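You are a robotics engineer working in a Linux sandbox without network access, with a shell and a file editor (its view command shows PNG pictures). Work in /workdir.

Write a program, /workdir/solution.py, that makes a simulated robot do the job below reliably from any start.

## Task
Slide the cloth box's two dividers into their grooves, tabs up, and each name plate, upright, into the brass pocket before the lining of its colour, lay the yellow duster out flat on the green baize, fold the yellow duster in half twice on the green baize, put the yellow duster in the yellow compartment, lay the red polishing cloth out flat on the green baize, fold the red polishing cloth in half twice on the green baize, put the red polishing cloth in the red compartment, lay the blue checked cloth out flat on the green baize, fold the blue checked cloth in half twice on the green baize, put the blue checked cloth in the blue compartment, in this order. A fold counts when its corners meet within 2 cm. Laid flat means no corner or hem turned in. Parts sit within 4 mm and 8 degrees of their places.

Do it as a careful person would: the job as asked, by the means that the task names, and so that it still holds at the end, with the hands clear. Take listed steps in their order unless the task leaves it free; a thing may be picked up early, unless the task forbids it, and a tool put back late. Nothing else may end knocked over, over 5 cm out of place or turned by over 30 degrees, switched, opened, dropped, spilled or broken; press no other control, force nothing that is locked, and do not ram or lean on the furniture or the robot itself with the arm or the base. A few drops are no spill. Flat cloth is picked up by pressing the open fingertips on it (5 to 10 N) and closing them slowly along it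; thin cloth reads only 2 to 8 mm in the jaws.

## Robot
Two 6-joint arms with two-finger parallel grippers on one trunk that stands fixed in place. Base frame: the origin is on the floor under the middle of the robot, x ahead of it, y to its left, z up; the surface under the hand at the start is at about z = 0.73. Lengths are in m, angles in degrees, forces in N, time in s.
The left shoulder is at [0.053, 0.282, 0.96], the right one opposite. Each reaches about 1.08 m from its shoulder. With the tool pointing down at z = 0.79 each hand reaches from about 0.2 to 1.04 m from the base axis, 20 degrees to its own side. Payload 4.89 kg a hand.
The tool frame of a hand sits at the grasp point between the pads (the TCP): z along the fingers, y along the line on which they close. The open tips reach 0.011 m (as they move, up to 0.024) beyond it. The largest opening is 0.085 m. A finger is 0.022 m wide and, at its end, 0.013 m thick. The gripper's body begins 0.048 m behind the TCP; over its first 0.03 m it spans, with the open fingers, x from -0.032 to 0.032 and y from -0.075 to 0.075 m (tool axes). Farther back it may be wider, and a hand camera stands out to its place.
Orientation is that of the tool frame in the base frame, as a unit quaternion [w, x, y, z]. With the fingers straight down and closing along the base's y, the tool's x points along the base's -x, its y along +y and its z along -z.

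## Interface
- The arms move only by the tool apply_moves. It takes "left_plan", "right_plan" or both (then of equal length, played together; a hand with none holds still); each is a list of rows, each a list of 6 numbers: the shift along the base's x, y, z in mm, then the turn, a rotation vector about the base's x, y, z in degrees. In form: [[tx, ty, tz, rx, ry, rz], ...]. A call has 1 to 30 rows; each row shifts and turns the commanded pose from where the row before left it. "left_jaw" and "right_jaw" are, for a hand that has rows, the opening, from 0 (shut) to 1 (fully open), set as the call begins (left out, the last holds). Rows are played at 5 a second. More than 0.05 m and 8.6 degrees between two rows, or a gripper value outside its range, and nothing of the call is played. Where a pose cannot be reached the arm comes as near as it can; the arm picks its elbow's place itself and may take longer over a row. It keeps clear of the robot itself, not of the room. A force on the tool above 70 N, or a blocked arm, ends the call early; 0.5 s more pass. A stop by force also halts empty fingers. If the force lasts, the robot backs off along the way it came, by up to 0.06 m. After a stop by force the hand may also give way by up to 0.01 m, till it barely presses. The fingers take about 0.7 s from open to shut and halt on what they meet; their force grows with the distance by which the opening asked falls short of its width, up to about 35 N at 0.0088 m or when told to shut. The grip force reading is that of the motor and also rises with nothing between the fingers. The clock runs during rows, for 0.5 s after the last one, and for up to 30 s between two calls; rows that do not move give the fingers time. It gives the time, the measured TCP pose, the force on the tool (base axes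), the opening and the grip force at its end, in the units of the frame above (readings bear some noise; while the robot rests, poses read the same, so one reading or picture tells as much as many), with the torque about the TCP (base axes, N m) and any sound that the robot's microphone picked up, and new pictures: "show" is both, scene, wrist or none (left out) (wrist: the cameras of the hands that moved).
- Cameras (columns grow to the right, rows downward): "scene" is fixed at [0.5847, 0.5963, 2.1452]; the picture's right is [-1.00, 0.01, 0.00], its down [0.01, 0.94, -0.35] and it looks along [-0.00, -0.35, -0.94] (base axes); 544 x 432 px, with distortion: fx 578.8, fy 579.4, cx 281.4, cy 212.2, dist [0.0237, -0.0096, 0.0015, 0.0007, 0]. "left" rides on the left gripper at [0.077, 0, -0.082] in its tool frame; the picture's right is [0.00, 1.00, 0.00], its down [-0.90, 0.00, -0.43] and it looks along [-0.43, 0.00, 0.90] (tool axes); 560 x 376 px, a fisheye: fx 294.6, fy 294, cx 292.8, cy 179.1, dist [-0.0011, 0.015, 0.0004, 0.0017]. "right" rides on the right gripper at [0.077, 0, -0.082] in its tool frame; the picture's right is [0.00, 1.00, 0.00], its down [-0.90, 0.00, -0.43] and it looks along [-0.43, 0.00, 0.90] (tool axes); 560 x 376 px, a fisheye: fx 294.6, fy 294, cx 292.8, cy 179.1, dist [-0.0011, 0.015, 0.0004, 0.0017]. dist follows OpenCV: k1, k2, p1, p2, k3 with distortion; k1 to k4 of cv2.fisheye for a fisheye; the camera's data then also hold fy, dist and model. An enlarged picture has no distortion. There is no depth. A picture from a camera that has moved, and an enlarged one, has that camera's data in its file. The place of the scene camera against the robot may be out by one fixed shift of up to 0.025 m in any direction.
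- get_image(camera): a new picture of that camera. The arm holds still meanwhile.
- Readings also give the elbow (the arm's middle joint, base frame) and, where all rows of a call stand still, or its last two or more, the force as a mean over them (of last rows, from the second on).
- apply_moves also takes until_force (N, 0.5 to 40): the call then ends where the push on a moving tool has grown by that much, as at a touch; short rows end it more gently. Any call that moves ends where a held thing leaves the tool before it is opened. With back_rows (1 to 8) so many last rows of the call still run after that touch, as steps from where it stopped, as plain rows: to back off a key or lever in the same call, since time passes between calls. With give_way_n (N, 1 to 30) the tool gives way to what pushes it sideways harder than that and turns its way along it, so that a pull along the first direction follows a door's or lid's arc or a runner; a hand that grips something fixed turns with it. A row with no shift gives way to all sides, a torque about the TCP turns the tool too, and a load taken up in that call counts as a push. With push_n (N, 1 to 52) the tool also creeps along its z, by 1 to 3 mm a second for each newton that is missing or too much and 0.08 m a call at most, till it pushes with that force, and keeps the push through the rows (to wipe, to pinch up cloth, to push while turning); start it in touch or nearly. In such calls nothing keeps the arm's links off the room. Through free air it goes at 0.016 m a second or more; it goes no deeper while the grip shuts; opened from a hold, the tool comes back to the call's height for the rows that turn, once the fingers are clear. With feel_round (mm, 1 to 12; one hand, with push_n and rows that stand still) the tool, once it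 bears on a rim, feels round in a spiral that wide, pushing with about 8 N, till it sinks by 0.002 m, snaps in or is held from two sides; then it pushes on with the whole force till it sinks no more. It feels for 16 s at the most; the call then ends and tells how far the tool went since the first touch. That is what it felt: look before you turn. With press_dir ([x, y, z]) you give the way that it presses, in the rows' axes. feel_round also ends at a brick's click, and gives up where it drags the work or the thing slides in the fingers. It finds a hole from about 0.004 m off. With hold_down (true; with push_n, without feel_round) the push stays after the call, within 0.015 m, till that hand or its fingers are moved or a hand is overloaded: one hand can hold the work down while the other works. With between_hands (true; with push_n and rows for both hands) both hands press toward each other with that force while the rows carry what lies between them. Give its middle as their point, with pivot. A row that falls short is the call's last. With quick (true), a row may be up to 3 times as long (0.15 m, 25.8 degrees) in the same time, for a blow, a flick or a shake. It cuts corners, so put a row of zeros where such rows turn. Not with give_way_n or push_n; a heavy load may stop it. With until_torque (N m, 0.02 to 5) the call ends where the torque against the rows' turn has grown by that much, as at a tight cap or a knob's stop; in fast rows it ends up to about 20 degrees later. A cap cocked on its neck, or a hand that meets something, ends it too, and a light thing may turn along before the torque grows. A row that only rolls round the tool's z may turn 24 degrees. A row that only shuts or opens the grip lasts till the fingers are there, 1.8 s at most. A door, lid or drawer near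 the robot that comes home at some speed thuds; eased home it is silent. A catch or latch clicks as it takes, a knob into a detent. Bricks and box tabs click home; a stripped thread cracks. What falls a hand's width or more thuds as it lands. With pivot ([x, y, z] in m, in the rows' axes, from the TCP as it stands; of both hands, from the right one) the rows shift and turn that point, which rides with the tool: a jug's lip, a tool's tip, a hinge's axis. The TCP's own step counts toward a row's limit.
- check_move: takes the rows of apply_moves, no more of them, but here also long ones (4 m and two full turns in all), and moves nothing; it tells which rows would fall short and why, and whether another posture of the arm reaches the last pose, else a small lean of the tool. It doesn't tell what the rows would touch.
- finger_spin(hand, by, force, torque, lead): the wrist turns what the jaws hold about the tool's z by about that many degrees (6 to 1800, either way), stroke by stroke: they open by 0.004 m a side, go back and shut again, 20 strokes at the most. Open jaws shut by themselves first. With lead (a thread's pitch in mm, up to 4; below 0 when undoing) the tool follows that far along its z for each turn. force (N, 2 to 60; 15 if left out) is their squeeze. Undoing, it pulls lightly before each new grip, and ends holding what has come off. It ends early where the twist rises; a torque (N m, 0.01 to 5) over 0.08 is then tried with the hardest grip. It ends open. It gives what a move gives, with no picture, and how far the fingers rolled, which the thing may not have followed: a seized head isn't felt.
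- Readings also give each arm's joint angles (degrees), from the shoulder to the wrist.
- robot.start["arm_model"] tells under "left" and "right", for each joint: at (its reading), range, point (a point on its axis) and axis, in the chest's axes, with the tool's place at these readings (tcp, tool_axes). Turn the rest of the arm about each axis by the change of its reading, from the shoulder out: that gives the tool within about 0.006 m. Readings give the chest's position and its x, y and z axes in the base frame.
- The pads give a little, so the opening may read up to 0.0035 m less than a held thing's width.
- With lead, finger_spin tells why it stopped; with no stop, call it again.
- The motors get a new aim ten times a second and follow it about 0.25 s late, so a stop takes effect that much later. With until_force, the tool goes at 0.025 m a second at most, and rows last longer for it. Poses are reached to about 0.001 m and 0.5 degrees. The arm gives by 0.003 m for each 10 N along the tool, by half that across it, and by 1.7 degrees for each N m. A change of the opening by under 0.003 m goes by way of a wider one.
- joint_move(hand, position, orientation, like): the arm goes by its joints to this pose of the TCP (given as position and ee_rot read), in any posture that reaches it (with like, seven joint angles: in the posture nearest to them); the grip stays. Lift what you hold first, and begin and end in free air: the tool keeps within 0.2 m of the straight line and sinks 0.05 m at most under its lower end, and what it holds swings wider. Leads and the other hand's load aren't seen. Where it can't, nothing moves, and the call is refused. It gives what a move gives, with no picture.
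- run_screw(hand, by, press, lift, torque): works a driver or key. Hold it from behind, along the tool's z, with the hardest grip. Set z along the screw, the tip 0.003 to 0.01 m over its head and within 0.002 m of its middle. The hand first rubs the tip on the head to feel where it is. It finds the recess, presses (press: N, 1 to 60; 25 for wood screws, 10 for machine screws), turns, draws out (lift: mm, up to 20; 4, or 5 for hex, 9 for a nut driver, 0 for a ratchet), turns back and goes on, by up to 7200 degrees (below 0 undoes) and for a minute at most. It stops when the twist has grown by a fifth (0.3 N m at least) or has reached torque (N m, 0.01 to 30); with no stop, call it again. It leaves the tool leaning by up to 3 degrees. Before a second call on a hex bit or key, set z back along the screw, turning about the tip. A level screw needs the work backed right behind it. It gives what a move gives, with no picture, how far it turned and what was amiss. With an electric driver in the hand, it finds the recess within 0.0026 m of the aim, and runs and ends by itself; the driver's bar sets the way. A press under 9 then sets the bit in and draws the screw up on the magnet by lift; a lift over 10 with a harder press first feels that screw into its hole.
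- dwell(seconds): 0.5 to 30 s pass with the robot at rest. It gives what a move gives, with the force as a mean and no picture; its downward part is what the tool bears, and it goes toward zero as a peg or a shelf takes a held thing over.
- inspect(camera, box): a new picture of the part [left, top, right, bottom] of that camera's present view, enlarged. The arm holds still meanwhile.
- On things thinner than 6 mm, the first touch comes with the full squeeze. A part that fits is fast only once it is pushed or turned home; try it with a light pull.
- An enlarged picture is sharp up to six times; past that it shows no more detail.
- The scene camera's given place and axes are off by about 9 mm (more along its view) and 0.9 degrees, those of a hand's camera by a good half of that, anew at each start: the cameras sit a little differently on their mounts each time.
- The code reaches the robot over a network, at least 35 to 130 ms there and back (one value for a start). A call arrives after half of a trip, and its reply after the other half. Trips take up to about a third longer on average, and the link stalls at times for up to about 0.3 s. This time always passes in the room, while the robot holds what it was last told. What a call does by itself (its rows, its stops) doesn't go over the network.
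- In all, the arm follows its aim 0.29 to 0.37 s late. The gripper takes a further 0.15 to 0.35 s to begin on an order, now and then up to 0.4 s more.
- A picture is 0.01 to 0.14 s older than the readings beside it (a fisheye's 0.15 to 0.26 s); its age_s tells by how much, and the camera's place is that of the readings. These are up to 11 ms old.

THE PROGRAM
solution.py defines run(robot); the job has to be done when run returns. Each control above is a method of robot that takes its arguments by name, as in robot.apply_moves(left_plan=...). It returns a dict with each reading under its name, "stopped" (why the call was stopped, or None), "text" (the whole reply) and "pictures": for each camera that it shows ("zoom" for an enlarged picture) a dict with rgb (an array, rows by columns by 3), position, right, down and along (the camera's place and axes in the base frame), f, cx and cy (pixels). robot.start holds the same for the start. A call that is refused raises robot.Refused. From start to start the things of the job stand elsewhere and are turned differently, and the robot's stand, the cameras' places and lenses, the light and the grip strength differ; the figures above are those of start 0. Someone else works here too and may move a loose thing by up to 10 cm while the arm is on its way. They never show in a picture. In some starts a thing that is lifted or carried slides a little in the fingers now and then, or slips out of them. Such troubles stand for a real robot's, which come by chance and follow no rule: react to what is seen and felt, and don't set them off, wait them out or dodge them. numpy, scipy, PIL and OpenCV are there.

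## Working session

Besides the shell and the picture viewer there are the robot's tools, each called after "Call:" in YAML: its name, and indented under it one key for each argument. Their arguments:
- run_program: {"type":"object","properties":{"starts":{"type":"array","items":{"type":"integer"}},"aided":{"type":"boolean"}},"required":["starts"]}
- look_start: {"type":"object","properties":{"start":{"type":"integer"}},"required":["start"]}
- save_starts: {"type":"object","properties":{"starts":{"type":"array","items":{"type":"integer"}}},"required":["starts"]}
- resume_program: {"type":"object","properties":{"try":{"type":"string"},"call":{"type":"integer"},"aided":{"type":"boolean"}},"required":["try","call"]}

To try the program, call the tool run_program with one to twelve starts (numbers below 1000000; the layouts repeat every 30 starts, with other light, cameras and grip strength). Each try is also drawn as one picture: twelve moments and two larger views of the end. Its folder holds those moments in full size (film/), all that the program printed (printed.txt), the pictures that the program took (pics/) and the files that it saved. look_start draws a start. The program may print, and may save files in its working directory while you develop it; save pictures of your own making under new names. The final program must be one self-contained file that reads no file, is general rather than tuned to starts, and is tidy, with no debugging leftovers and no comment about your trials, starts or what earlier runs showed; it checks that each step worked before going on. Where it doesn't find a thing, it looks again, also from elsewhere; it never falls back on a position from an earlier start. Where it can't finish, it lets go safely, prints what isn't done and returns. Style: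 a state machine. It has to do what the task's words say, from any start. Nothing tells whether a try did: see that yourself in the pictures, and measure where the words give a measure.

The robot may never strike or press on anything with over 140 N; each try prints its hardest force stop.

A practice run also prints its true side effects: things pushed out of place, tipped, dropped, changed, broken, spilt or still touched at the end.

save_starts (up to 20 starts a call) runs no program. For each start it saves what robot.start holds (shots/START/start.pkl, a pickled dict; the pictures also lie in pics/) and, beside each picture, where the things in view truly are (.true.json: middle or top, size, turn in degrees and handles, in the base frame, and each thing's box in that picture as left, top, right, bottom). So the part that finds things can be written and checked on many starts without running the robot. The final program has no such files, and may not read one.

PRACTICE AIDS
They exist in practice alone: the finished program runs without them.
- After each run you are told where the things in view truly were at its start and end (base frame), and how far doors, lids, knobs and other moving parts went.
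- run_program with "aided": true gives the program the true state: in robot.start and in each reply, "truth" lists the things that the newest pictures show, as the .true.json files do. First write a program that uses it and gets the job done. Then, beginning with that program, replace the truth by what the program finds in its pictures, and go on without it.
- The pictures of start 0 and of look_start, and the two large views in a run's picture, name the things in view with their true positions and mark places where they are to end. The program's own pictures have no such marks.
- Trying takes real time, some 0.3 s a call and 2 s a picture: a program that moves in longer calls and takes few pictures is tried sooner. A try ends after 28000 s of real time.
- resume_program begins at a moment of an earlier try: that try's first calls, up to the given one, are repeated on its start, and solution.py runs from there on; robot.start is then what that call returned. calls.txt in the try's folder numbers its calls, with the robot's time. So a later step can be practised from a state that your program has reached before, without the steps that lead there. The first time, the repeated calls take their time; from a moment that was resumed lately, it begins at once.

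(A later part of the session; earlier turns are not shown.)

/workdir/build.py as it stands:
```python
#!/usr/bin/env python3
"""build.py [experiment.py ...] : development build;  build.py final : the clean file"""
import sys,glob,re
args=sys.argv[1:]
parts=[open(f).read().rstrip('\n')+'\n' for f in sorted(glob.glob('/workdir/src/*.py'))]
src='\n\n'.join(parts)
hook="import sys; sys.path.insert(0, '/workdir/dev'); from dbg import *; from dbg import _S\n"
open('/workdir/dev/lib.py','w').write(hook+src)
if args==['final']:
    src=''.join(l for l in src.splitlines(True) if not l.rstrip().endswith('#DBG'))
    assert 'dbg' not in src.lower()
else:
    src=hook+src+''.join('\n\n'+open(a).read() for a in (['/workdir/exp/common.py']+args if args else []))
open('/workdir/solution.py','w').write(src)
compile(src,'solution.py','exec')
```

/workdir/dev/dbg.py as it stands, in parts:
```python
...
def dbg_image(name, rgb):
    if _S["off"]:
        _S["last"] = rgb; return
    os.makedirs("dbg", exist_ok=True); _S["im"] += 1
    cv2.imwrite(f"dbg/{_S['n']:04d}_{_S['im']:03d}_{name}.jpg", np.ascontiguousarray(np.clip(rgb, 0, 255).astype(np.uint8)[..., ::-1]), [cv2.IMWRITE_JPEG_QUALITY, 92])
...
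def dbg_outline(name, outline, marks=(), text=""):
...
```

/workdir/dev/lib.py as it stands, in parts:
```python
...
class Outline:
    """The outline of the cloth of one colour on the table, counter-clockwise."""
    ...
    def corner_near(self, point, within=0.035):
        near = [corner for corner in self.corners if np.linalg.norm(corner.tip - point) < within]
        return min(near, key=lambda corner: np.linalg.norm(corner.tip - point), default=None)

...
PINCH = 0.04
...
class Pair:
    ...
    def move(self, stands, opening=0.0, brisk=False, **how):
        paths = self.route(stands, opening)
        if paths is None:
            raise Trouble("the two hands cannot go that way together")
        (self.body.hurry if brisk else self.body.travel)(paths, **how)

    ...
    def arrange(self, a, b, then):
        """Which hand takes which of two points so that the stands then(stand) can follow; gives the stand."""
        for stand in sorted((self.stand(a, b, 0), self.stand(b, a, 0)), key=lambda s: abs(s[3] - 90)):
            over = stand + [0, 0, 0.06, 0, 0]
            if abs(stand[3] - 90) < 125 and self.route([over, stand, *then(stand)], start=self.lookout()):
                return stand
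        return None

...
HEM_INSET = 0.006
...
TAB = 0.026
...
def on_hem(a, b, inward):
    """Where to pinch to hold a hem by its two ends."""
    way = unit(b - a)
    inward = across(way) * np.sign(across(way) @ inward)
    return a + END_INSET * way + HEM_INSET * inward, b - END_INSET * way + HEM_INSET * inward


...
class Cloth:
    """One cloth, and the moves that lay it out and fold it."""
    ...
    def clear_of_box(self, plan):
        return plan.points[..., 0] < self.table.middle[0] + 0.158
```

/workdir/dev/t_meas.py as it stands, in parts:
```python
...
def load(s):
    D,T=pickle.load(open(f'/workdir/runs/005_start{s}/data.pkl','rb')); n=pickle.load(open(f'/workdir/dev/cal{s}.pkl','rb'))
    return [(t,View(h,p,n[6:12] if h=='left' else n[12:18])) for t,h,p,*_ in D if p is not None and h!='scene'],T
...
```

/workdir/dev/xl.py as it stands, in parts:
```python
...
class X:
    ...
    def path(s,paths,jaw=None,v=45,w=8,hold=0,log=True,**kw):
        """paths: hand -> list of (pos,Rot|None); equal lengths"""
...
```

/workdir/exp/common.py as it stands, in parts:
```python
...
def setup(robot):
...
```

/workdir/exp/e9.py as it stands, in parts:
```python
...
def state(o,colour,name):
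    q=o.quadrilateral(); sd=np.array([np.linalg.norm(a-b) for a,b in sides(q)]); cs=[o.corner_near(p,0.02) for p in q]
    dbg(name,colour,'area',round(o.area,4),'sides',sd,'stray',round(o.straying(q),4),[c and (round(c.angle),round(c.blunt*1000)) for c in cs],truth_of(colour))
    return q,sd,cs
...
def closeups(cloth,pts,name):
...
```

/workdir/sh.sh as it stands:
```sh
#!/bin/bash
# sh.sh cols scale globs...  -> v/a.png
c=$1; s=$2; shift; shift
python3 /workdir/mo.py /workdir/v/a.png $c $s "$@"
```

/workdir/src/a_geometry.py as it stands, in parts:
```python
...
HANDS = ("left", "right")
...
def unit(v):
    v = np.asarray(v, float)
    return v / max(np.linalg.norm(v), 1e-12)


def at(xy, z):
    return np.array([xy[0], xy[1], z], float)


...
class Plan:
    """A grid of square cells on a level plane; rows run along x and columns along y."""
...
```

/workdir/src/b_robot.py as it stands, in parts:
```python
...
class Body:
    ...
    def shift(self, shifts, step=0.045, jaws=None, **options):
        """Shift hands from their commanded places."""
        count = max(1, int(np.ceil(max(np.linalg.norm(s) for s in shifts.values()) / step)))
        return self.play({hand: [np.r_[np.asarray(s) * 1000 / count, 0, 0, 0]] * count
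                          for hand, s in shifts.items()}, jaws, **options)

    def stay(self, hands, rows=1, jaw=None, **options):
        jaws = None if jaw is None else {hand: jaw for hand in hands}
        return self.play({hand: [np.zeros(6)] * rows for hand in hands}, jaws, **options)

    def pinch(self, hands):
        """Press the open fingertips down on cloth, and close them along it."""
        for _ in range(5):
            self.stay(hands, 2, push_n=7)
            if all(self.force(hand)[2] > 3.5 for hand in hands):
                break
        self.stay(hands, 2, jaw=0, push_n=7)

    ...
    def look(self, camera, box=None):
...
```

```bash
cd /workdir; sed -n 1,200p runs/015_start1/log.txt | cut -c1-260 | grep -v "look" | head -80
```

```text
[c1 t2 r1]   mv  R4 [ 0.5786 -0.4708  0.9805] F[1.14, -0.97, -0.51] w85.3 L4 [0.5626 0.2477 1.0154] F[0.17, 0.88, -0.39] w85.0 {'quick': True} 
[c3 t3 r4]   mv  L3 [0.5904 0.1808 0.8524] F[-0.1, -0.5, -0.1] w45.1 {'quick': True} 
[c4 t4 r5]   mv  L3 [0.591  0.1839 0.7724] F[-0.2, 0.3, 0.1] w45.1  
[c5 t6 r9]   mv  L5 [0.5915 0.1851 0.756 ] F[-1.0, 0.0, 3.1] w45.1 {'until_force': 4} ["stopped in row 5 (left hand): the force on the tool changed by as much as was asked; the commanded pose now lies on the row's line, as far along as the tool got"]
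[c6 t7 r11]   mv  L2 [0.5915 0.1849 0.7556] F[-0.88, -0.6, 5.04] w45.7 {'push_n': 7} 
[c7 t10 r16]   mv  L2 [0.5922 0.1856 0.7577] F[0.27, 1.35, 6.47] w0.0 {'push_n': 7} 
[c8 t11 r17]   mv  L2 [0.5901 0.186  0.8166] F[0.6, -0.5, 0.3] w0.0  
[c8 t11 r17] trouble the heap was not caught
[c9 t13 r19]   mv  R6 [ 0.5774 -0.4702  0.9802] F[0.2, 0.2, -0.32] w85.3 L6 [0.5622 0.2471 1.0187] F[-1.05, 0.67, 1.03] w85.2 {'quick': True} 
[c11 t14 r21]   mv  L3 [0.595  0.1602 0.851 ] F[-0.6, 0.6, -0.7] w45.0 {'quick': True} 
[c12 t16 r22]   mv  L3 [0.5915 0.1628 0.7708] F[0.2, 0.4, -0.1] w45.0  
[c13 t17 r24]   mv  L5 [0.591  0.1636 0.7561] F[0.0, -0.5, 2.6] w45.8 {'until_force': 4} ["stopped in row 5 (left hand): the force on the tool changed by as much as was asked; the commanded pose now lies on the row's line, as far along as the tool got"]
[c14 t18 r26]   mv  L2 [0.591  0.1635 0.7557] F[-0.32, -0.36, 4.69] w45.8 {'push_n': 7} 
[c15 t20 r31]   mv  L2 [0.5918 0.1635 0.7578] F[-0.3, 1.58, 7.67] w0.0 {'push_n': 7} 
[c16 t21 r33]   mv  L2 [0.5909 0.1626 0.8149] F[-0.6, 0.0, -1.3] w0.0  
[c16 t21 r33] trouble the heap was not caught
[c17 t23 r34]   mv  R6 [ 0.5773 -0.4707  0.9801] F[0.01, -0.27, 0.07] w85.3 L6 [0.5644 0.2504 1.018 ] F[-0.85, 0.69, 0.6] w85.4 {'quick': True} 
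[c19 t25 r36]   mv  L3 [0.601  0.1417 0.8507] F[0.5, -0.5, 0.7] w45.2 {'quick': True} 
[c20 t26 r38]   mv  L3 [0.5991 0.1365 0.7714] F[0.4, -0.3, 0.7] w45.2  
[c21 t28 r40]   mv  L5 [0.5978 0.1355 0.756 ] F[0.6, -0.6, 2.5] w45.7 {'until_force': 4} ["stopped in row 5 (left hand): the force on the tool changed by as much as was asked; the commanded pose now lies on the row's line, as far along as the tool got"]
[c22 t29 r43]   mv  L2 [0.5977 0.1358 0.7555] F[-0.69, 0.1, 4.86] w45.7 {'push_n': 7} 
[c23 t31 r48]   mv  L2 [0.5985 0.1357 0.7579] F[0.53, 0.84, 7.01] w2.4 {'push_n': 7} 
[c24 t32 r52]   mv  L2 [0.5985 0.136  0.8145] F[-0.8, -0.3, 0.3] w2.4  
[c25 t37 r68]   mv  L22 [ 0.6166 -0.2704  0.7783] F[1.2, 0.9, 0.1] w2.4  
[c26 t39 r70]   mv  L1 [ 0.6165 -0.2703  0.7781] F[0.07, -0.06, -0.05] w29.9  
[c27 t40 r71]   mv  L2 [ 0.6157 -0.2897  0.8563] F[-0.1, -0.7, -1.1] w29.9  
[c28 t43 r73]   mv  L13 [ 0.6198 -0.0161  1.0227] F[-0.24, 1.33, -0.08] w85.1 R13 [ 0.6145 -0.2063  1.0267] F[0.3, 1.35, 0.6] w85.3 {'quick': True} 
[c30 t43 r77] state yellow area 0.0316 sides [0.0063 0.2782 0.1154 0.3105] stray 0.0821 [(72, 2), (72, 2), (73, 5), (100, 2)] {'centre': [0.649, -0.115, 0.739], 'corners': [[0.61, -0.286, 0.731], [0.641, -0.285, 0.75], [0.746, -0.036, 0.733], [0.644, 0.027, 0.
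[c30 t43 r77] hold hem [ 0.6922 -0.1553  0.     67.7829  0.2398]
[c31 t46 r79]   mv  L4 [ 0.7361 -0.0447  0.8151] F[1.0, 0.2, -0.1] w39.6 R4 [ 0.6488 -0.2666  0.8121] F[-0.3, -0.1, 0.0] w40.6 {'quick': True} 
[c32 t48 r82]   mv  L5 [ 0.7368 -0.0442  0.7552] F[-0.1, 0.1, 5.0] w40.4 R5 [ 0.6477 -0.2656  0.7547] F[-1.3, -0.3, 8.6] w40.6  
[c33 t49 r85]   mv  L2 [ 0.7369 -0.0442  0.7551] F[-0.77, -0.17, 6.43] w40.4 R2 [ 0.6477 -0.2656  0.7547] F[-1.21, -0.91, 8.21] w40.6 {'push_n': 7} 
[c34 t51 r92]   mv  L2 [ 0.7376 -0.0439  0.7572] F[0.17, 0.16, 7.91] w2.2 R2 [ 0.6478 -0.2645  0.7567] F[0.35, 1.02, 6.78] w2.1 {'push_n': 7} 
[c35 t54 r103]   mv  L12 [ 0.509  -0.0005  1.0405] F[1.0, 0.3, -0.2] w2.2 R12 [ 0.5079 -0.2221  1.0409] F[0.0, -0.2, -1.0] w2.4  
[c36 t56 r107]   mv  L20 [0.5062 0.0152 1.0398] F[-1.0, -1.0, 0.0] w2.2 R20 [ 0.5069 -0.2363  1.0416] F[-0.8, 1.7, -0.3] w2.4 {'until_force': 2} ["stopped in row 5 (right hand): the force on the tool changed by as much as was asked; the commanded pose now lies
[c36 t56 r107] taut 0.23978102605392476 0.24560414512446194
[c37 t60 r119]   mv  L14 [0.726  0.0113 0.7681] F[-0.6, 0.4, 0.6] w2.2 R14 [ 0.7267 -0.2308  0.7671] F[-0.2, -0.5, 2.3] w2.4  
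[c38 t61 r121]   mv  L1 [0.7259 0.0111 0.7682] F[-0.08, -0.02, 0.03] w18.5 R1 [ 0.7267 -0.2309  0.7673] F[0.31, -0.19, 0.35] w17.7  
[c39 t62 r124]   mv  L3 [0.7555 0.011  0.7922] F[0.4, -0.1, 0.1] w18.5 R3 [ 0.7554 -0.2324  0.7924] F[-0.2, 0.4, 0.3] w17.7  
[c40 t64 r125]   mv  L6 [ 0.6156 -0.0143  1.0263] F[-1.22, 0.06, 0.5] w84.5 R6 [ 0.6161 -0.2063  1.0188] F[-1.34, 0.23, 0.7] w85.1 {'quick': True} 
[c42 t64 r129] state yellow area 0.0541 sides [0.2211 0.272  0.1758 0.2695] stray 0.0078 [(91, 2), (106, 2), (94, 3), (90, 1)] {'centre': [0.658, -0.108, 0.734], 'corners': [[0.523, -0.219, 0.731], [0.746, -0.254, 0.741], [0.738, 0.022, 0.742], [0.568, 0.053, 
[c42 t64 r129] hold hem [ 0.552  -0.0859  0.     80.6728  0.2402]
[c43 t67 r131]   mv  L3 [0.5715 0.0309 0.8132] F[-0.2, 0.0, -0.6] w40.2 R3 [ 0.5342 -0.2039  0.8164] F[-0.3, 0.0, -0.4] w40.1 {'quick': True} 
[c44 t69 r133]   mv  L5 [0.5741 0.0342 0.7541] F[-0.4, -0.5, 5.6] w40.3 R5 [ 0.5327 -0.2046  0.7553] F[0.4, 0.5, 1.0] w40.1  
[c45 t70 r135]   mv  L2 [0.5745 0.034  0.7536] F[-0.59, 0.14, 6.15] w40.3 R2 [ 0.5328 -0.2046  0.7537] F[-0.64, 0.13, 4.3] w40.1 {'push_n': 7} 
[c46 t72 r141]   mv  L2 [0.5753 0.0339 0.7558] F[1.7, -0.28, 7.0] w2.4 R2 [ 0.5343 -0.2049  0.7558] F[3.36, 0.31, 7.58] w2.6 {'push_n': 7} 
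[c47 t74 r149]   mv  L9 [0.5051 0.     1.0412] F[0.3, -0.1, -0.9] w2.4 R9 [ 0.5033 -0.2203  1.0414] F[-0.4, -0.5, -0.2] w2.6  
[c48 t76 r152]   mv  L20 [0.5048 0.0139 1.0417] F[0.0, -2.8, -0.1] w2.4 R20 [ 0.5048 -0.2354  1.0414] F[0.6, 2.2, -0.1] w2.6 {'until_force': 2} ["stopped in row 5 (left hand): the force on the tool changed by as much as was asked; the commanded pose now lies o
[c48 t76 r152] taut 0.2401712550102801 0.24330042567734847
[c49 t80 r161]   mv  L14 [0.7271 0.0126 0.7658] F[0.4, 0.0, 0.9] w2.4 R14 [ 0.7265 -0.2312  0.7665] F[-1.4, -0.4, 0.0] w2.6  
[c50 t81 r163]   mv  L1 [0.7271 0.0127 0.7663] F[-0.07, -0.09, 0.07] w18.3 R1 [ 0.7266 -0.2313  0.7672] F[0.04, -0.11, -0.02] w18.5  
[c51 t82 r165]   mv  L3 [0.7566 0.0114 0.7913] F[-0.1, 0.0, -0.4] w18.3 R3 [ 0.7561 -0.2328  0.7915] F[0.1, 0.1, 0.6] w18.5  
[c52 t84 r166]   mv  L6 [ 0.6168 -0.0165  1.0233] F[-1.22, 0.12, 0.43] w85.0 R6 [ 0.6174 -0.2042  1.0274] F[-1.29, -0.23, 0.52] w85.2 {'quick': True} 
[c54 t84 r169] state yellow area 0.0717 sides [0.2582 0.2703 0.2552 0.2704] stray 0.0076 [(91, 2), (92, 2), (93, 0), (90, 5)] {'centre': [0.622, -0.108, 0.732], 'corners': [[0.48, -0.239, 0.731], [0.742, -0.25, 0.732], [0.751, 0.025, 0.732], [0.495, 0.034, 0.7
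[c54 t84 r169] hold hem [ 0.7411 -0.1127  0.     87.7798  0.2397]
[c55 t87 r171]   mv  L4 [0.7481 0.0114 0.8138] F[0.7, 0.9, 0.5] w39.5 R4 [ 0.738  -0.2345  0.8095] F[-0.8, 0.8, -0.3] w40.1 {'quick': True} 
[c56 t89 r172]   mv  L4 [0.746  0.005  0.7636] F[-6.4, 2.8, 19.1] w41.5 R4 [ 0.7358 -0.2313  0.7547] F[-0.5, -0.4, -0.1] w40.1  
[c57 t90 r174]   mv  L2 [0.7453 0.0047 0.7644] F[-2.23, 0.58, 11.39] w41.5 R2 [ 0.7362 -0.2313  0.7538] F[-1.18, -0.22, 6.85] w40.7 {'push_n': 7} 
[c58 t92 r180]   mv  L2 [0.7478 0.0045 0.7773] F[6.19, -1.97, 13.85] w0.0 R2 [ 0.7367 -0.2308  0.7557] F[-1.01, -0.14, 7.19] w2.6 {'push_n': 7} 
[c59 t96 r190]   mv  L12 [0.5051 0.0011 1.0387] F[-0.4, 0.7, 0.2] w0.0 R12 [ 0.5062 -0.2209  1.0399] F[0.0, 0.1, -0.4] w2.9  
[c59 t96 r190] trouble the cloth was not caught by both hands
[c60 t97 r196]   mv  L6 [ 0.6191 -0.0119  0.8035] F[0.7, 1.2, 0.0] w0.0 R6 [ 0.6172 -0.2113  0.8058] F[0.8, -0.4, 0.9] w1.5  
[c61 t99 r199]   mv  L1 [ 0.6189 -0.0115  0.8032] F[0.24, 0.11, 0.03] w39.9 R1 [ 0.6172 -0.2115  0.8055] F[-0.09, 0.01, 0.02] w39.8  
[c62 t101 r201]   mv  L6 [ 0.6141 -0.0152  1.0258] F[-0.6, -0.02, 0.8] w85.1 R6 [ 0.6163 -0.2099  1.0243] F[-0.54, -0.03, 0.97] w84.9 {'quick': True} 
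[c64 t101 r204] state yellow area 0.0277 sides [0.1259 0.1319 0.1722 0.1874] stray 0.0375 [(97, 1), (90, 2), (93, 4), (131, 0)] {'centre': [0.542, -0.181, 0.739], 'corners': [[0.445, -0.137, 0.739], [0.563, -0.29, 0.738], [0.671, -0.221, 0.741], [0.611, -0.099
[c64 t101 r204] hold skew [  0.5448  -0.1832   0.     120.001    0.1775]
[c65 t104 r206]   mv  L4 [ 0.5013 -0.1052  0.809 ] F[0.1, 0.0, 0.1] w39.9 R4 [ 0.5904 -0.255   0.8107] F[0.2, -0.1, -0.9] w40.5 {'quick': True} 
[c66 t106 r209]   mv  L4 [ 0.5014 -0.1075  0.7565] F[-0.3, -0.6, 3.1] w39.9 R4 [ 0.5901 -0.2599  0.7562] F[-0.8, -1.6, 4.4] w40.5  
[c67 t107 r211]   mv  L2 [ 0.5014 -0.1079  0.7558] F[-0.68, -0.44, 3.75] w40.5 R2 [ 0.5903 -0.2599  0.7558] F[-0.56, -0.96, 5.44] w40.5 {'push_n': 7} 
[c68 t113 r233]   mv  L2 [ 0.5012 -0.1078  0.7571] F[-1.8, -2.07, 7.2] w4.0 R2 [ 0.5904 -0.2598  0.7574] F[0.96, -1.06, 6.84] w3.0 {'push_n': 7} 
[c69 t116 r243]   mv  L10 [ 0.5064 -0.0311  1.0413] F[0.1, -0.2, 0.3] w2.9 R10 [ 0.5074 -0.1882  1.041 ] F[0.6, -0.3, -0.2] w3.0  
[c70 t119 r251]   mv  L20 [0.5081 0.0267 1.0412] F[-0.5, -2.8, -0.2] w2.9 R20 [ 0.5069 -0.2459  1.0414] F[0.6, 2.1, 0.4] w3.0 {'until_force': 2} ["stopped in row 14 (left hand): the force on the tool changed by as much as was asked; the commanded pose now lies
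[c70 t119 r251] taut 0.17746873633310944 0.2665685490777825
[c71 t122 r261]   mv  L13 [0.7249 0.0233 0.7659] F[0.4, -2.2, -0.3] w2.9 R13 [ 0.7261 -0.2443  0.7667] F[-0.1, 1.0, 1.1] w3.0  
[c72 t124 r264]   mv  L1 [0.7249 0.0234 0.7655] F[-0.29, -0.38, 0.12] w17.7 R1 [ 0.7262 -0.2452  0.7663] F[-0.13, 0.46, 0.28] w17.4  
[c73 t125 r266]   mv  L3 [0.7544 0.0242 0.7919] F[0.1, -0.5, 1.1] w17.7 R3 [ 0.7561 -0.2449  0.7918] F[-0.5, -0.3, 0.0] w17.4  
[c74 t127 r268]   mv  L6 [ 0.6152 -0.0138  1.022 ] F[-1.12, -0.12, 0.43] w85.1 R6 [ 0.6196 -0.2072  1.0213] F[-1.27, 0.17, 0.69] w84.7 {'quick': True} 
[c76 t127 r271] state yellow area 0.0344 sides [0.0741 0.2752 0.1673 0.2657] stray 0.0545 [(91, 1), (108, 3), (48, 0), (84, 3)] {'centre': [0.688, -0.102, 0.737], 'corners': [[0.592, -0.015, 0.731], [0.677, -0.271, 0.733], [0.747, -0.242, 0.735], [0.754, 0.034
[c76 t127 r271] hold hem [  0.6408  -0.139    0.     107.9935   0.2364]
[c77 t130 r272]   mv  L3 [ 0.6095 -0.0262  0.8144] F[-1.0, 0.4, -0.6] w40.0 R3 [ 0.6768 -0.2498  0.8172] F[0.7, -0.3, -1.5] w39.9 {'quick': True} 
```

```bash
cd /workdir; cat mo.py; ./sh.sh 6 1.5 runs/015_start4/dbg/*_c[12].jpg runs/015_start0/dbg/*_c[12].jpg; cat dev/vw.py
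```

```text
#!/usr/bin/env python3
"""mo.py out cols scale files..."""
import sys,cv2,numpy as np,os
def montage(ims,cols,out=None,labels=None):
    h=max(i.shape[0] for i in ims); w=max(i.shape[1] for i in ims)
    rows=(len(ims)+cols-1)//cols
    M=np.zeros((rows*h,cols*w,3),np.uint8)
    for k,i in enumerate(ims):
        i=i.copy()
        if labels: cv2.putText(i,labels[k],(3,14),0,0.45,(0,0,0),3); cv2.putText(i,labels[k],(3,14),0,0.45,(255,255,255),1)
        M[k//cols*h:k//cols*h+i.shape[0],k%cols*w:k%cols*w+i.shape[1]]=i
    if out: cv2.imwrite(out,M)
    return M
if __name__=='__main__':
    out,cols,sc=sys.argv[1],int(sys.argv[2]),float(sys.argv[3])
    fs=sys.argv[4:]
    ims=[cv2.resize(cv2.imread(f),None,fx=sc,fy=sc,interpolation=cv2.INTER_AREA if sc<1 else cv2.INTER_CUBIC) for f in fs]
    montage(ims,cols,out,[os.path.basename(f)[:-4] for f in fs])
"""vw.py run n1 n2 ... -> writes v/tmp_*.png"""
import sys,cv2
sys.path.insert(0,'/workdir/dev')
from dbg import load_view
for n in sys.argv[2:]:
    c,p,m=load_view(f'/workdir/runs/{sys.argv[1]}/views/{int(n):04d}.pkl'); f=f'/workdir/v/{sys.argv[1][:3]}_{sys.argv[1][9:]}_{n}.png'; cv2.imwrite(f,p['rgb'][...,::-1]); print(f)
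```

View /workdir/v/a.png

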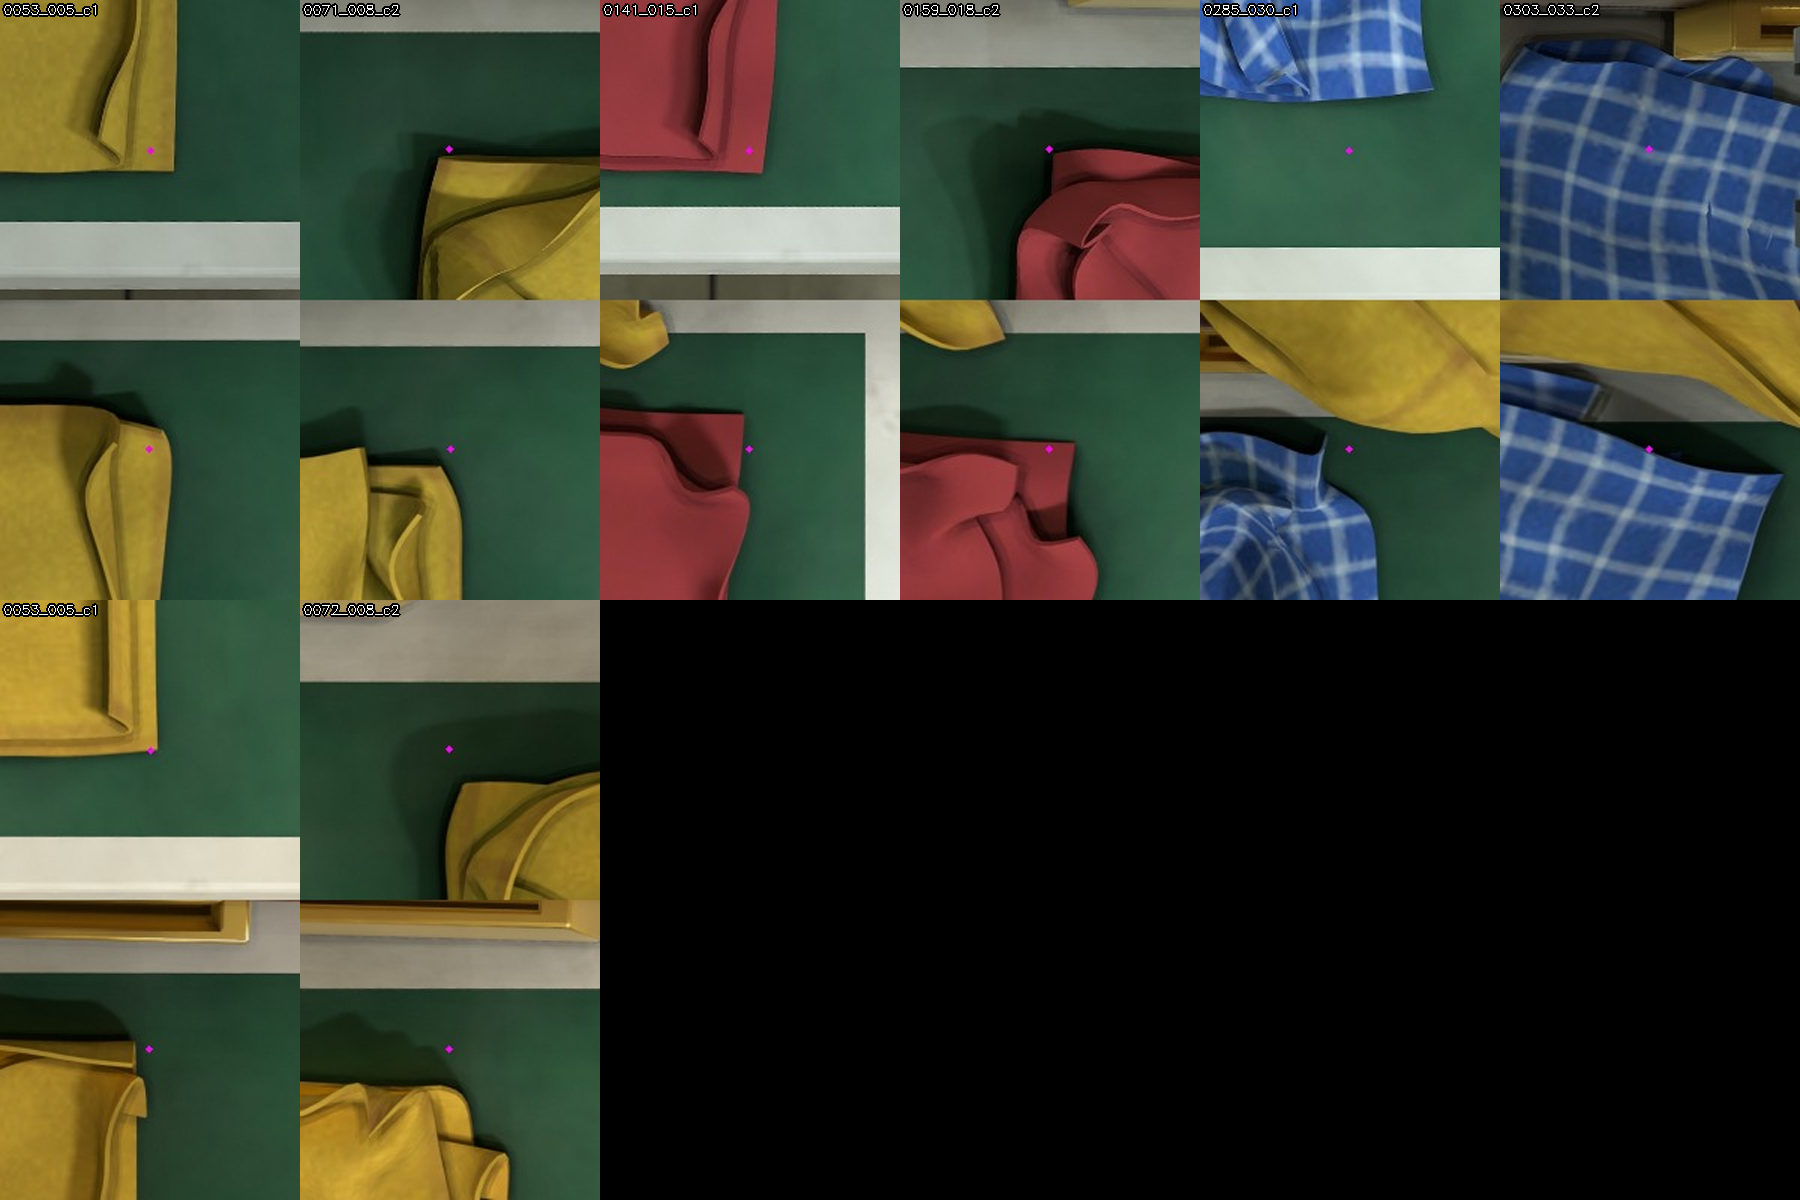

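```bash
cd /workdir; cat > exp/e10.py <<'EOF'
exec(open('/workdir/exp/e9.py').read().split('def run')[0])
def own2(body,name):
    ims=[body.look(h,[293-75,179-15,293+75,179+105]).rgb for h in HANDS]
    dbg_image(name,np.vstack([cv2.resize(i,(400,320),interpolation=cv2.INTER_AREA) for i in ims]))
def fold(self, carried, kept, height, name):
    pair = self.pair; body=self.body
    way = unit(kept.mean(0) - carried.mean(0))
    grips = on_hem(*carried, way)
    def landing(corners, stand):
        a, b = (p - (TAB + HEM_INSET) * way for p in on_hem(*corners, way))
        ends = (pair.stand(a, b, height), pair.stand(b, a, height))
        end = min(ends, key=lambda s: abs(s[3] - stand[3]))
        end[4] = stand[4]
        return end
    def arc(stand):
        end = landing(kept - way * PINCH / 2, stand)
        rise = np.array([0, 0, 0.4 * np.linalg.norm((end - stand)[:2]), 0, 0])
        return [stand + share * (end - stand) + lift * rise for share, lift in ((0.15, 0.55), (0.4, 1), (0.6, 0.95), (0.85, 0.4), (1, 0))]
    stand = pair.arrange(*grips, arc)
    pair.move([stand + [0, 0, 0.06, 0, 0]], PINCH, brisk=True, jaws={hand: PINCH for hand in HANDS})
    pair.move([stand + [0, 0, 0.022, 0, 0], stand + [0, 0, 0.001, 0, 0]], PINCH, step=0.02)
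    own2(body,name+'down')
    body.pinch(HANDS); own2(body,name+'shut')
    pair.move(arc(stand)[:2], step=0.03, rest=1); own2(body,name+'top')
    plan = Plan(kept.min(0) - 0.07, kept.max(0) + 0.07, self.table.level + 0.002, 0.001)
    below = Outline([self.body.look(hand) for hand in HANDS], self.colour, plan, self.clear_of_box(plan))
    corners = [below.corner_near(point - way * PINCH / 4) for point in kept]
    dbg("kept moved", [c and c.tip - k for c, k in zip(corners, kept)])  #DBG
    kept = np.array([corner.tip if corner else point - way * PINCH / 4 for corner, point in zip(corners, kept)])
    end = landing(kept, stand)
    top = arc(stand)[1]
    pair.move([top + share * (end - top) + [0, 0, lift, 0, 0] for share, lift in ((0.35, 0.015), (0.75, 0.005), (1, 0))], step=0.025)
    own2(body,name+'land')
    body.stay(HANDS, 1, jaw=0.012); own2(body,name+'open')
    body.shift({hand: at(way * 0.018, 0) for hand in HANDS}, step=0.01); own2(body,name+'s1')
    body.shift({hand: at(way * 0.018, 0) for hand in HANDS}, step=0.01); own2(body,name+'s2')
    body.shift({hand: at(way * 0.006, 0.025) for hand in HANDS}, step=0.015); own2(body,name+'up')
    return kept
def run(robot):
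    body,table=setup(robot); colour='yellow'
    cloth=Cloth(colour,body,table)
    o=cloth.look(); q,_,_=state(o,colour,'state'); dbg_outline('flat',o)
    kept=fold(cloth,q[[3,2]],q[[0,1]],0.006,'a'); closeups(cloth,kept,'c1')
    o=cloth.look(); q,_,_=state(o,colour,'fold1'); dbg_outline('fold1',o,kept)
    kept=fold(cloth,q[[0,3]],q[[1,2]],0.012,'b'); closeups(cloth,kept,'c2')
    o=cloth.look(); q,_,_=state(o,colour,'fold2'); dbg_outline('fold2',o,kept)
EOF
python3 build.py exp/e10.py; sed -n 34,42p runs/015_start4/calls.txt | cut -c1-200
```

```text
34 65.3 s apply_moves
35 66.7 s apply_moves
36 68.7 s apply_moves
37 68.8 s get_image
38 69.0 s get_image
39 71.4 s apply_moves
40 73.0 s apply_moves
41 74.2 s apply_moves
42 76.1 s apply_moves
```

Call:
resume_program:
  try: "015_start4"
  call: 36
  aided: true

```text
start 4: the program crashed; ended at 68 s after 3 calls; force stops 1, the hardest at 70 N; side effects: none; picture: runs/016_start4/film.png
truly, at the start (base frame, m): cloth box middle [0.788, 0.026, 0.755], turned -91.0 degrees; divider middle [0.673, -0.308, 0.768], turned -101.0 degrees; divider middle [0.664, -0.351, 0.768], turned -101.0 degrees; red name plate middle [0.452, -0.309, 0.766], turned -79.0 degrees; yellow name plate middle [0.499, -0.3, 0.766], turned -79.0 degrees; blue name plate middle [0.405, -0.318, 0.766], turned -79.0 degrees; yellow duster middle [0.457, 0.5, 0.747]; green baize top [0.517, 0.09, 0.73], turned -90.0 degrees; yellow compartment top [0.794, 0.026, 0.736], turned -91.0 degrees; red polishing cloth middle [0.738, 0.412, 0.746]; red compartment top [0.796, 0.202, 0.736], turned -91.0 degrees; blue checked cloth middle [0.511, -0.19, 0.748]; blue compartment top [0.792, -0.15, 0.736], turned -91.0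 degrees; slotted block middle [0.668, -0.33, 0.74], turned -101.0 degrees; plate block middle [0.452, -0.309, 0.74], turned -79.0 degrees
truly, at the end (base frame, m): cloth box middle [0.788, 0.026, 0.755], turned -91.0 degrees; divider middle [0.673, -0.308, 0.768], turned -101.0 degrees; divider middle [0.664, -0.351, 0.768], turned -101.0 degrees; red name plate middle [0.452, -0.309, 0.766], turned -79.0 degrees; yellow name plate middle [0.499, -0.3, 0.766], turned -79.0 degrees; blue name plate middle [0.405, -0.318, 0.766], turned -79.0 degrees; yellow duster middle [0.533, 0.106, 0.739]; green baize top [0.517, 0.09, 0.73], turned -90.0 degrees; yellow compartment top [0.794, 0.026, 0.736], turned -91.0 degrees; red polishing cloth middle [0.738, 0.412, 0.746]; red compartment top [0.796, 0.202, 0.736], turned -91.0 degrees; blue checked cloth middle [0.519, -0.189, 0.745]; blue compartment top [0.792, -0.15, 0.736], turned -91.0 degrees; plate block middle [0.452, -0.309, 0.74], turned -79.0 degrees
Traceback (most recent call last):
  File "solution.py", line 1258, in run
    kept=fold(cloth,q[[3,2]],q[[0,1]],0.006,'a'); closeups(cloth,kept,'c1')
  File "solution.py", line 1235, in fold
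    pair.move([stand + [0, 0, 0.06, 0, 0]], PINCH, brisk=True, jaws={hand: PINCH for hand in HANDS})
               ~~~~~~^~~~~~~~~~~~~~~~~~~~
TypeError: unsupported operand type(s) for +: 'NoneType' and 'list'
```

```bash
cd /workdir; cat > dev/lay.py <<'EOF'
import json,glob,numpy as np,pickle
def truth(n):
    T={}
    for f in glob.glob(f'/workdir/shots/{n}/**/*.true.json',recursive=True):
        d=json.load(open(f)); d=d if isinstance(d,list) else d.get('things',d)
        for t in d:
            k=t['name']; p=t.get('middle',t.get('top',t.get('centre')))
            if k=='divider':
                T.setdefault(k,[])
                if not any(np.allclose(p,q['middle']) for q in T[k]): T[k].append(t)
            else: T[k]=t
    return T
if __name__=='__main__':
    for n in range(30):
        T=truth(n); b=np.array(T['green baize']['top'])
        def f(k):
            if k not in T: return ' '*20
            t=T[k]; p=np.array(t.get('middle',t.get('top',t.get('centre'))))-b
            return f"({p[0]:+.3f},{p[1]:+.3f},{t.get('turn',t.get('turn_deg',0)):+4.0f})"
        print(n,b[:2],f('cloth box'),f('slotted block'),f('plate block'),f('yellow duster'),f('red polishing cloth'),f('blue checked cloth'))
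EOF
python3 dev/lay.py; python3 - <<'EOF'
import sys; sys.path.insert(0,'/workdir/dev')
from lay import *
T=truth(0)
for k,v in T.items(): print(k,v)
EOF
```

```text
Traceback (most recent call last):
  File "/workdir/dev/lay.py", line 15, in <module>
    T=truth(n); b=np.array(T['green baize']['top'])
  File "/workdir/dev/lay.py", line 10, in truth
    if not any(np.allclose(p,q['middle']) for q in T[k]): T[k].append(t)
           ~~~^^^^^^^^^^^^^^^^^^^^^^^^^^^^^^^^^^^^^^^^^^
  File "/workdir/dev/lay.py", line 10, in <genexpr>
    if not any(np.allclose(p,q['middle']) for q in T[k]): T[k].append(t)
                             ~^^^^^^^^^^
KeyError: 'middle'
Traceback (most recent call last):
  File "<stdin>", line 3, in <module>
  File "/workdir/dev/lay.py", line 10, in truth
    if not any(np.allclose(p,q['middle']) for q in T[k]): T[k].append(t)
           ~~~^^^^^^^^^^^^^^^^^^^^^^^^^^^^^^^^^^^^^^^^^^
  File "/workdir/dev/lay.py", line 10, in <genexpr>
    if not any(np.allclose(p,q['middle']) for q in T[k]): T[k].append(t)
                             ~^^^^^^^^^^
KeyError: 'middle'
```

```bash
cd /workdir; ls -R shots/0; python3 -c "
import json;d=json.load(open('shots/0/pics/000_scene.true.json'))
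for t in (d if isinstance(d,list) else d.items()): print(t)"; cat tab.py | head -30
```

```text
shots/0:
pics
start.pkl

shots/0/pics:
000_left.json
000_left.png
000_left.true.json
000_right.json
000_right.png
000_right.true.json
000_scene.json
000_scene.png
000_scene.true.json
('time_s', 0.0)
('things', [{'name': 'cloth box', 'centre': [0.885, -0.061, 0.755], 'size': [0.538, 0.205, 0.05], 'yaw': -91.0, 'tilt': 0, 'foot_top_z': [0.73, 0.78], 'box': [120, 76, 219, 270]}, {'name': 'divider', 'centre': [0.816, -0.378, 0.768], 'size': [0.006, 0.174, 0.066], 'yaw': -88.0, 'tilt': 0, 'foot_top_z': [0.735, 0.801], 'box': [175, 55, 238, 70]}, {'name': 'divider', 'centre': [0.818, -0.422, 0.768], 'size': [0.006, 0.174, 0.066], 'yaw': -88.0, 'tilt': 0, 'foot_top_z': [0.735, 0.801], 'box': [175, 42, 238, 57]}, {'name': 'red name plate', 'centre': [0.58, -0.386, 0.766], 'size': [0.07, 0.004, 0.064], 'yaw': -109.0, 'tilt': 0, 'foot_top_z': [0.734, 0.798], 'box': [286, 44, 295, 76]}, {'name': 'yellow name plate', 'centre': [0.625, -0.402, 0.766], 'size': [0.07, 0.004, 0.064], 'yaw': -109.0, 'tilt': 0, 'foot_top_z': [0.734, 0.798], 'box': [269, 39, 279, 71]}, {'name': 'blue name plate', 'centre': [0.535, -0.37, 0.766], 'size': [0.07, 0.004, 0.064], 'yaw': -109.0, 'tilt': 0, 'foot_top_z': [0.734, 0.798], 'box': [301, 49, 311, 80]}, {'name': 'yellow duster', 'centre': [0.57, 0.346, 0.747], 'corners': [[0.481, 0.345, 0.739], [0.613, 0.244, 0.731], [0.634, 0.4, 0.742], [0.531, 0.436, 0.731]], 'top_z': 0.784, 'box': [268, 283, 329, 363]}, {'name': 'green baize', 'top': [0.618, 0.04, 0.73], 'size': [0.35, 0.305], 'yaw': -90.0}, {'name': 'yellow compartment', 'top': [0.892, -0.061, 0.736], 'size': [0.17, 0.175], 'yaw': -91.0}, {'name': 'red polishing cloth', 'centre': [0.835, 0.399, 0.746],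 'corners': [[0.736, 0.488, 0.74], [0.785, 0.297, 0.731], [0.934, 0.335, 0.733], [0.858, 0.473, 0.737]], 'top_z': 0.777, 'box': [144, 305, 234, 389]}, {'name': 'red compartment', 'top': [0.897, 0.115, 0.736], 'size': [0.17, 0.175], 'yaw': -91.0}, {'name': 'blue checked cloth', 'centre': [0.592, -0.246, 0.744], 'corners': [[0.489, -0.289, 0.731], [0.686, -0.292, 0.734], [0.711, -0.264, 0.733], [0.461, -0.217, 0.737]], 'top_z': 0.776, 'box': [243, 91, 333, 127]}, {'name': 'blue compartment', 'top': [0.888, -0.237, 0.736], 'size': [0.17, 0.175], 'yaw': -91.0}, {'name': 'plate block', 'centre': [0.58, -0.386, 0.74], 'size': [0.09, 0.14, 0.02], 'yaw': -109.0, 'tilt': 0, 'foot_top_z': [0.73, 0.75], 'box': [262, 46, 319, 88]}, {'name': 'slotted block', 'centre': [0.817, -0.4, 0.74], 'size': [0.08, 0.2, 0.02], 'yaw': -88.0, 'tilt': 0, 'foot_top_z': [0.73, 0.75], 'box': [171, 48, 243, 77]}])
import json,pickle,numpy as np,glob
for i in range(30):
    T={}
    for f in glob.glob(f'shots/{i}/pics/*.true.json'):
        seen={}
        for t in json.load(open(f))['things']:
            n=t['name']; 
            if n=='divider': n+=str(t['centre'][1])
            T[n]=t
    s=pickle.load(open(f'shots/{i}/start.pkl','rb'))
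    o=f'{i:2d}'
    for n in ['cloth box','green baize','slotted block','plate block']:
        t=T.get(n)
        if t is None: o+=' | -';continue
        c=t.get('centre',t.get('top')); o+=f" | {c[0]:.3f} {c[1]:.3f} {t['yaw']:.0f}"
    o+=f" z{T['green baize']['top'][2]} sz{T['green baize']['size']} {T['cloth box']['size']}"
    o+=' '+''.join(k[0] for k in sorted(['red','yellow','blue'],key=lambda k:-T[k+' compartment']['top'][1]))
    o+=' '+''.join(k[0] for k in sorted(['red','yellow','blue'],key=lambda k:T.get(k+' name plate',{'centre':[9]})['centre'][0]))
    for n in ['yellow duster','red polishing cloth','blue checked cloth']:
        o+=' '+str(T[n]['centre'][:2]) if n in T else ' -'
    print(o, s['chest position'][2])
```

```bash
cd /workdir; sed -i "s/q\['middle'\]/q['centre']/; s/t.get('turn',t.get('turn_deg',0))/t.get('yaw',0)/" dev/lay.py; python3 dev/lay.py
```

```text
0 [0.618 0.04 ] (+0.267,-0.101, -91) (+0.199,-0.440, -88) (-0.038,-0.426,-109) (-0.048,+0.306,  +0) (+0.217,+0.359,  +0) (-0.026,-0.286,  +0)
1 [ 0.618 -0.11 ] (+0.268,-0.084, -89)                      (-0.038,-0.420, -99) (-0.018,+0.382,  +0) (+0.230,+0.349,  +0) (+0.021,-0.300,  +0)
2 [ 0.568 -0.06 ] (+0.262,-0.079, -88) (+0.198,-0.445, -87) (-0.046,-0.413,-104) (-0.078,+0.404,  +0) (+0.232,+0.382,  +0) (-0.005,-0.271,  +0)
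3 [0.467 0.34 ] (+0.270,-0.064, -90) (+0.146,-0.412, -96) (-0.057,-0.453, -92) (-0.029,+0.359,  +0) (+0.228,+0.326,  +0) (+0.011,-0.301,  +0)
4 [0.517 0.09 ] (+0.271,-0.064, -91) (+0.151,-0.420,-101) (-0.065,-0.399, -79) (-0.060,+0.410,  +0) (+0.221,+0.322,  +0) (-0.006,-0.280,  +0)
5 [0.518 0.09 ] (+0.266,-0.097, -91) (+0.186,-0.452, -92) (-0.019,-0.399, -89) (-0.020,+0.390,  +0) (+0.252,+0.383,  +0) (-0.004,-0.286,  +0)
6 [ 0.518 -0.06 ] (+0.267,-0.102, -90) (+0.183,-0.447, -84) (-0.010,-0.383, -92) (+0.009,+0.303,  +0) (+0.247,+0.329,  +0) (+0.002,-0.284,  +0)
7 [0.667 0.04 ] (+0.239,-0.099, +91) (+0.141,-0.447, -91) (-0.059,-0.410, -94) (-0.044,+0.348,  +0) (+0.243,+0.345,  +0) (-0.013,-0.259,  +0)
8 [0.518 0.09 ] (+0.265,-0.090, -90) (+0.137,-0.429, -92) (-0.060,-0.437,-102) (-0.037,+0.401,  +0) (+0.223,+0.311,  +0) (+0.023,-0.262,  +0)
9 [0.567 0.04 ] (+0.277,-0.096, -90) (+0.174,-0.430, -92) (-0.072,-0.420, -99) (-0.020,+0.358,  +0) (+0.242,+0.386,  +0) (-0.008,-0.277,  +0)
10 [0.518 0.09 ] (+0.271,-0.060, -89) (+0.137,-0.393, -94) (-0.080,-0.451, -88) (-0.056,+0.353,  +0) (+0.260,+0.392,  +0) (-0.019,-0.274,  +0)
11 [ 0.467 -0.06 ] (+0.260,-0.084, -89) (+0.158,-0.431, -87) (-0.064,-0.401, -73) (-0.034,+0.406,  +0) (+0.225,+0.299,  +0) (-0.013,-0.277,  +0)
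12 [ 0.518 -0.06 ] (+0.257,-0.075, -91) (+0.211,-0.429,-100) (-0.024,-0.394,-122) (-0.024,+0.325,  +0) (+0.269,+0.344,  +0) (+0.004,-0.289,  +0)
13 [ 0.618 -0.01 ] (+0.263,-0.088, -89) (+0.216,-0.459, -91) (-0.018,-0.385,-104) (-0.044,+0.342,  +0) (+0.217,+0.381,  +0) (+0.023,-0.272,  +0)
14 [ 0.568 -0.16 ] (+0.259,-0.087, -91) (+0.146,-0.438, -96) (-0.065,-0.388, -76) (-0.036,+0.394,  +0) (+0.236,+0.308,  +0) (-0.011,-0.275,  +0)
15 [ 0.518 -0.01 ] (+0.268,-0.090, -90) (+0.175,-0.450, -85) (-0.027,-0.401, -85) (-0.059,+0.368,  +0) (+0.261,+0.328,  +0) (+0.019,-0.277,  +0)
16 [ 0.618 -0.01 ] (+0.233,-0.027, +90) (+0.163,-0.436, -92) (-0.073,-0.375, -95) (-0.040,+0.402,  +0) (+0.229,+0.371,  +0) (-0.014,-0.259,  +0)
17 [ 0.618 -0.11 ] (+0.275,-0.085, -90) (+0.146,-0.426, -90) (-0.051,-0.401, -97) (-0.055,+0.386,  +0) (+0.234,+0.321,  +0) (-0.006,-0.292,  +0)
18 [ 0.617 -0.01 ] (+0.269,-0.082, -91) (+0.182,-0.446, -82) (-0.035,-0.418, -78) (-0.018,+0.374,  +0) (+0.221,+0.379,  +0) (+0.033,-0.316,  +0)
19 [ 0.668 -0.06 ] (+0.262,-0.076, -89) (+0.210,-0.416, -97) (-0.036,-0.432, -68) (-0.029,+0.339,  +0) (+0.241,+0.345,  +0) (+0.028,-0.284,  +0)
20 [ 0.618 -0.01 ] (+0.266,-0.090, -92) (+0.184,-0.440, -92) (-0.017,-0.434, -94) (-0.062,+0.345,  +0) (+0.245,+0.345,  +0) (-0.002,-0.312,  +0)
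21 [0.618 0.04 ] (+0.264,-0.069, -92)                      (-0.051,-0.423, -63) (-0.029,+0.364,  +0) (+0.244,+0.382,  +0) (-0.028,-0.285,  +0)
22 [ 0.518 -0.06 ] (+0.264,-0.071, -92) (+0.144,-0.421, -93) (-0.064,-0.425, -75) (-0.014,+0.390,  +0) (+0.235,+0.385,  +0) (-0.022,-0.299,  +0)
23 [ 0.518 -0.06 ] (+0.256,-0.071, -92) (+0.146,-0.438,-103) (-0.056,-0.438, -80) (+0.006,+0.327,  +0) (+0.251,+0.387,  +0) (-0.018,-0.258,  +0)
24 [ 0.568 -0.01 ] (+0.265,-0.090, -90)                      (-0.039,-0.395, -75) (-0.040,+0.340,  +0) (+0.254,+0.331,  +0) (+0.010,-0.270,  +0)
25 [0.517 0.04 ] (+0.254,-0.049, -95) (+0.141,-0.427, -83) (-0.070,-0.442,-100) (-0.032,+0.388,  +0) (+0.212,+0.382,  +0) (-0.013,-0.259,  +0)
26 [ 0.568 -0.26 ] (+0.260,-0.074, -93) (+0.182,-0.441, -93) (-0.045,-0.401, -62) (-0.067,+0.342,  +0) (+0.229,+0.347,  +0) (+0.010,-0.272,  +0)
27 [ 0.618 -0.01 ] (+0.265,-0.062, -88) (+0.222,-0.437, -83) (+0.018,-0.410, -55) (-0.066,+0.407,  +0) (+0.218,+0.327,  +0) (+0.016,-0.287,  +0)
28 [ 0.517 -0.01 ] (+0.243,-0.073, -84) (+0.219,-0.442, -91) (+0.023,-0.429, -96) (-0.033,+0.415,  +0) (+0.223,+0.364,  +0) (-0.013,-0.259,  +0)
29 [ 0.517 -0.01 ] (+0.272,-0.072, -90) (+0.137,-0.420, -95) (-0.069,-0.451, -91) (-0.048,+0.339,  +0) (+0.255,+0.356,  +0) (-0.013,-0.298,  +0)
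```

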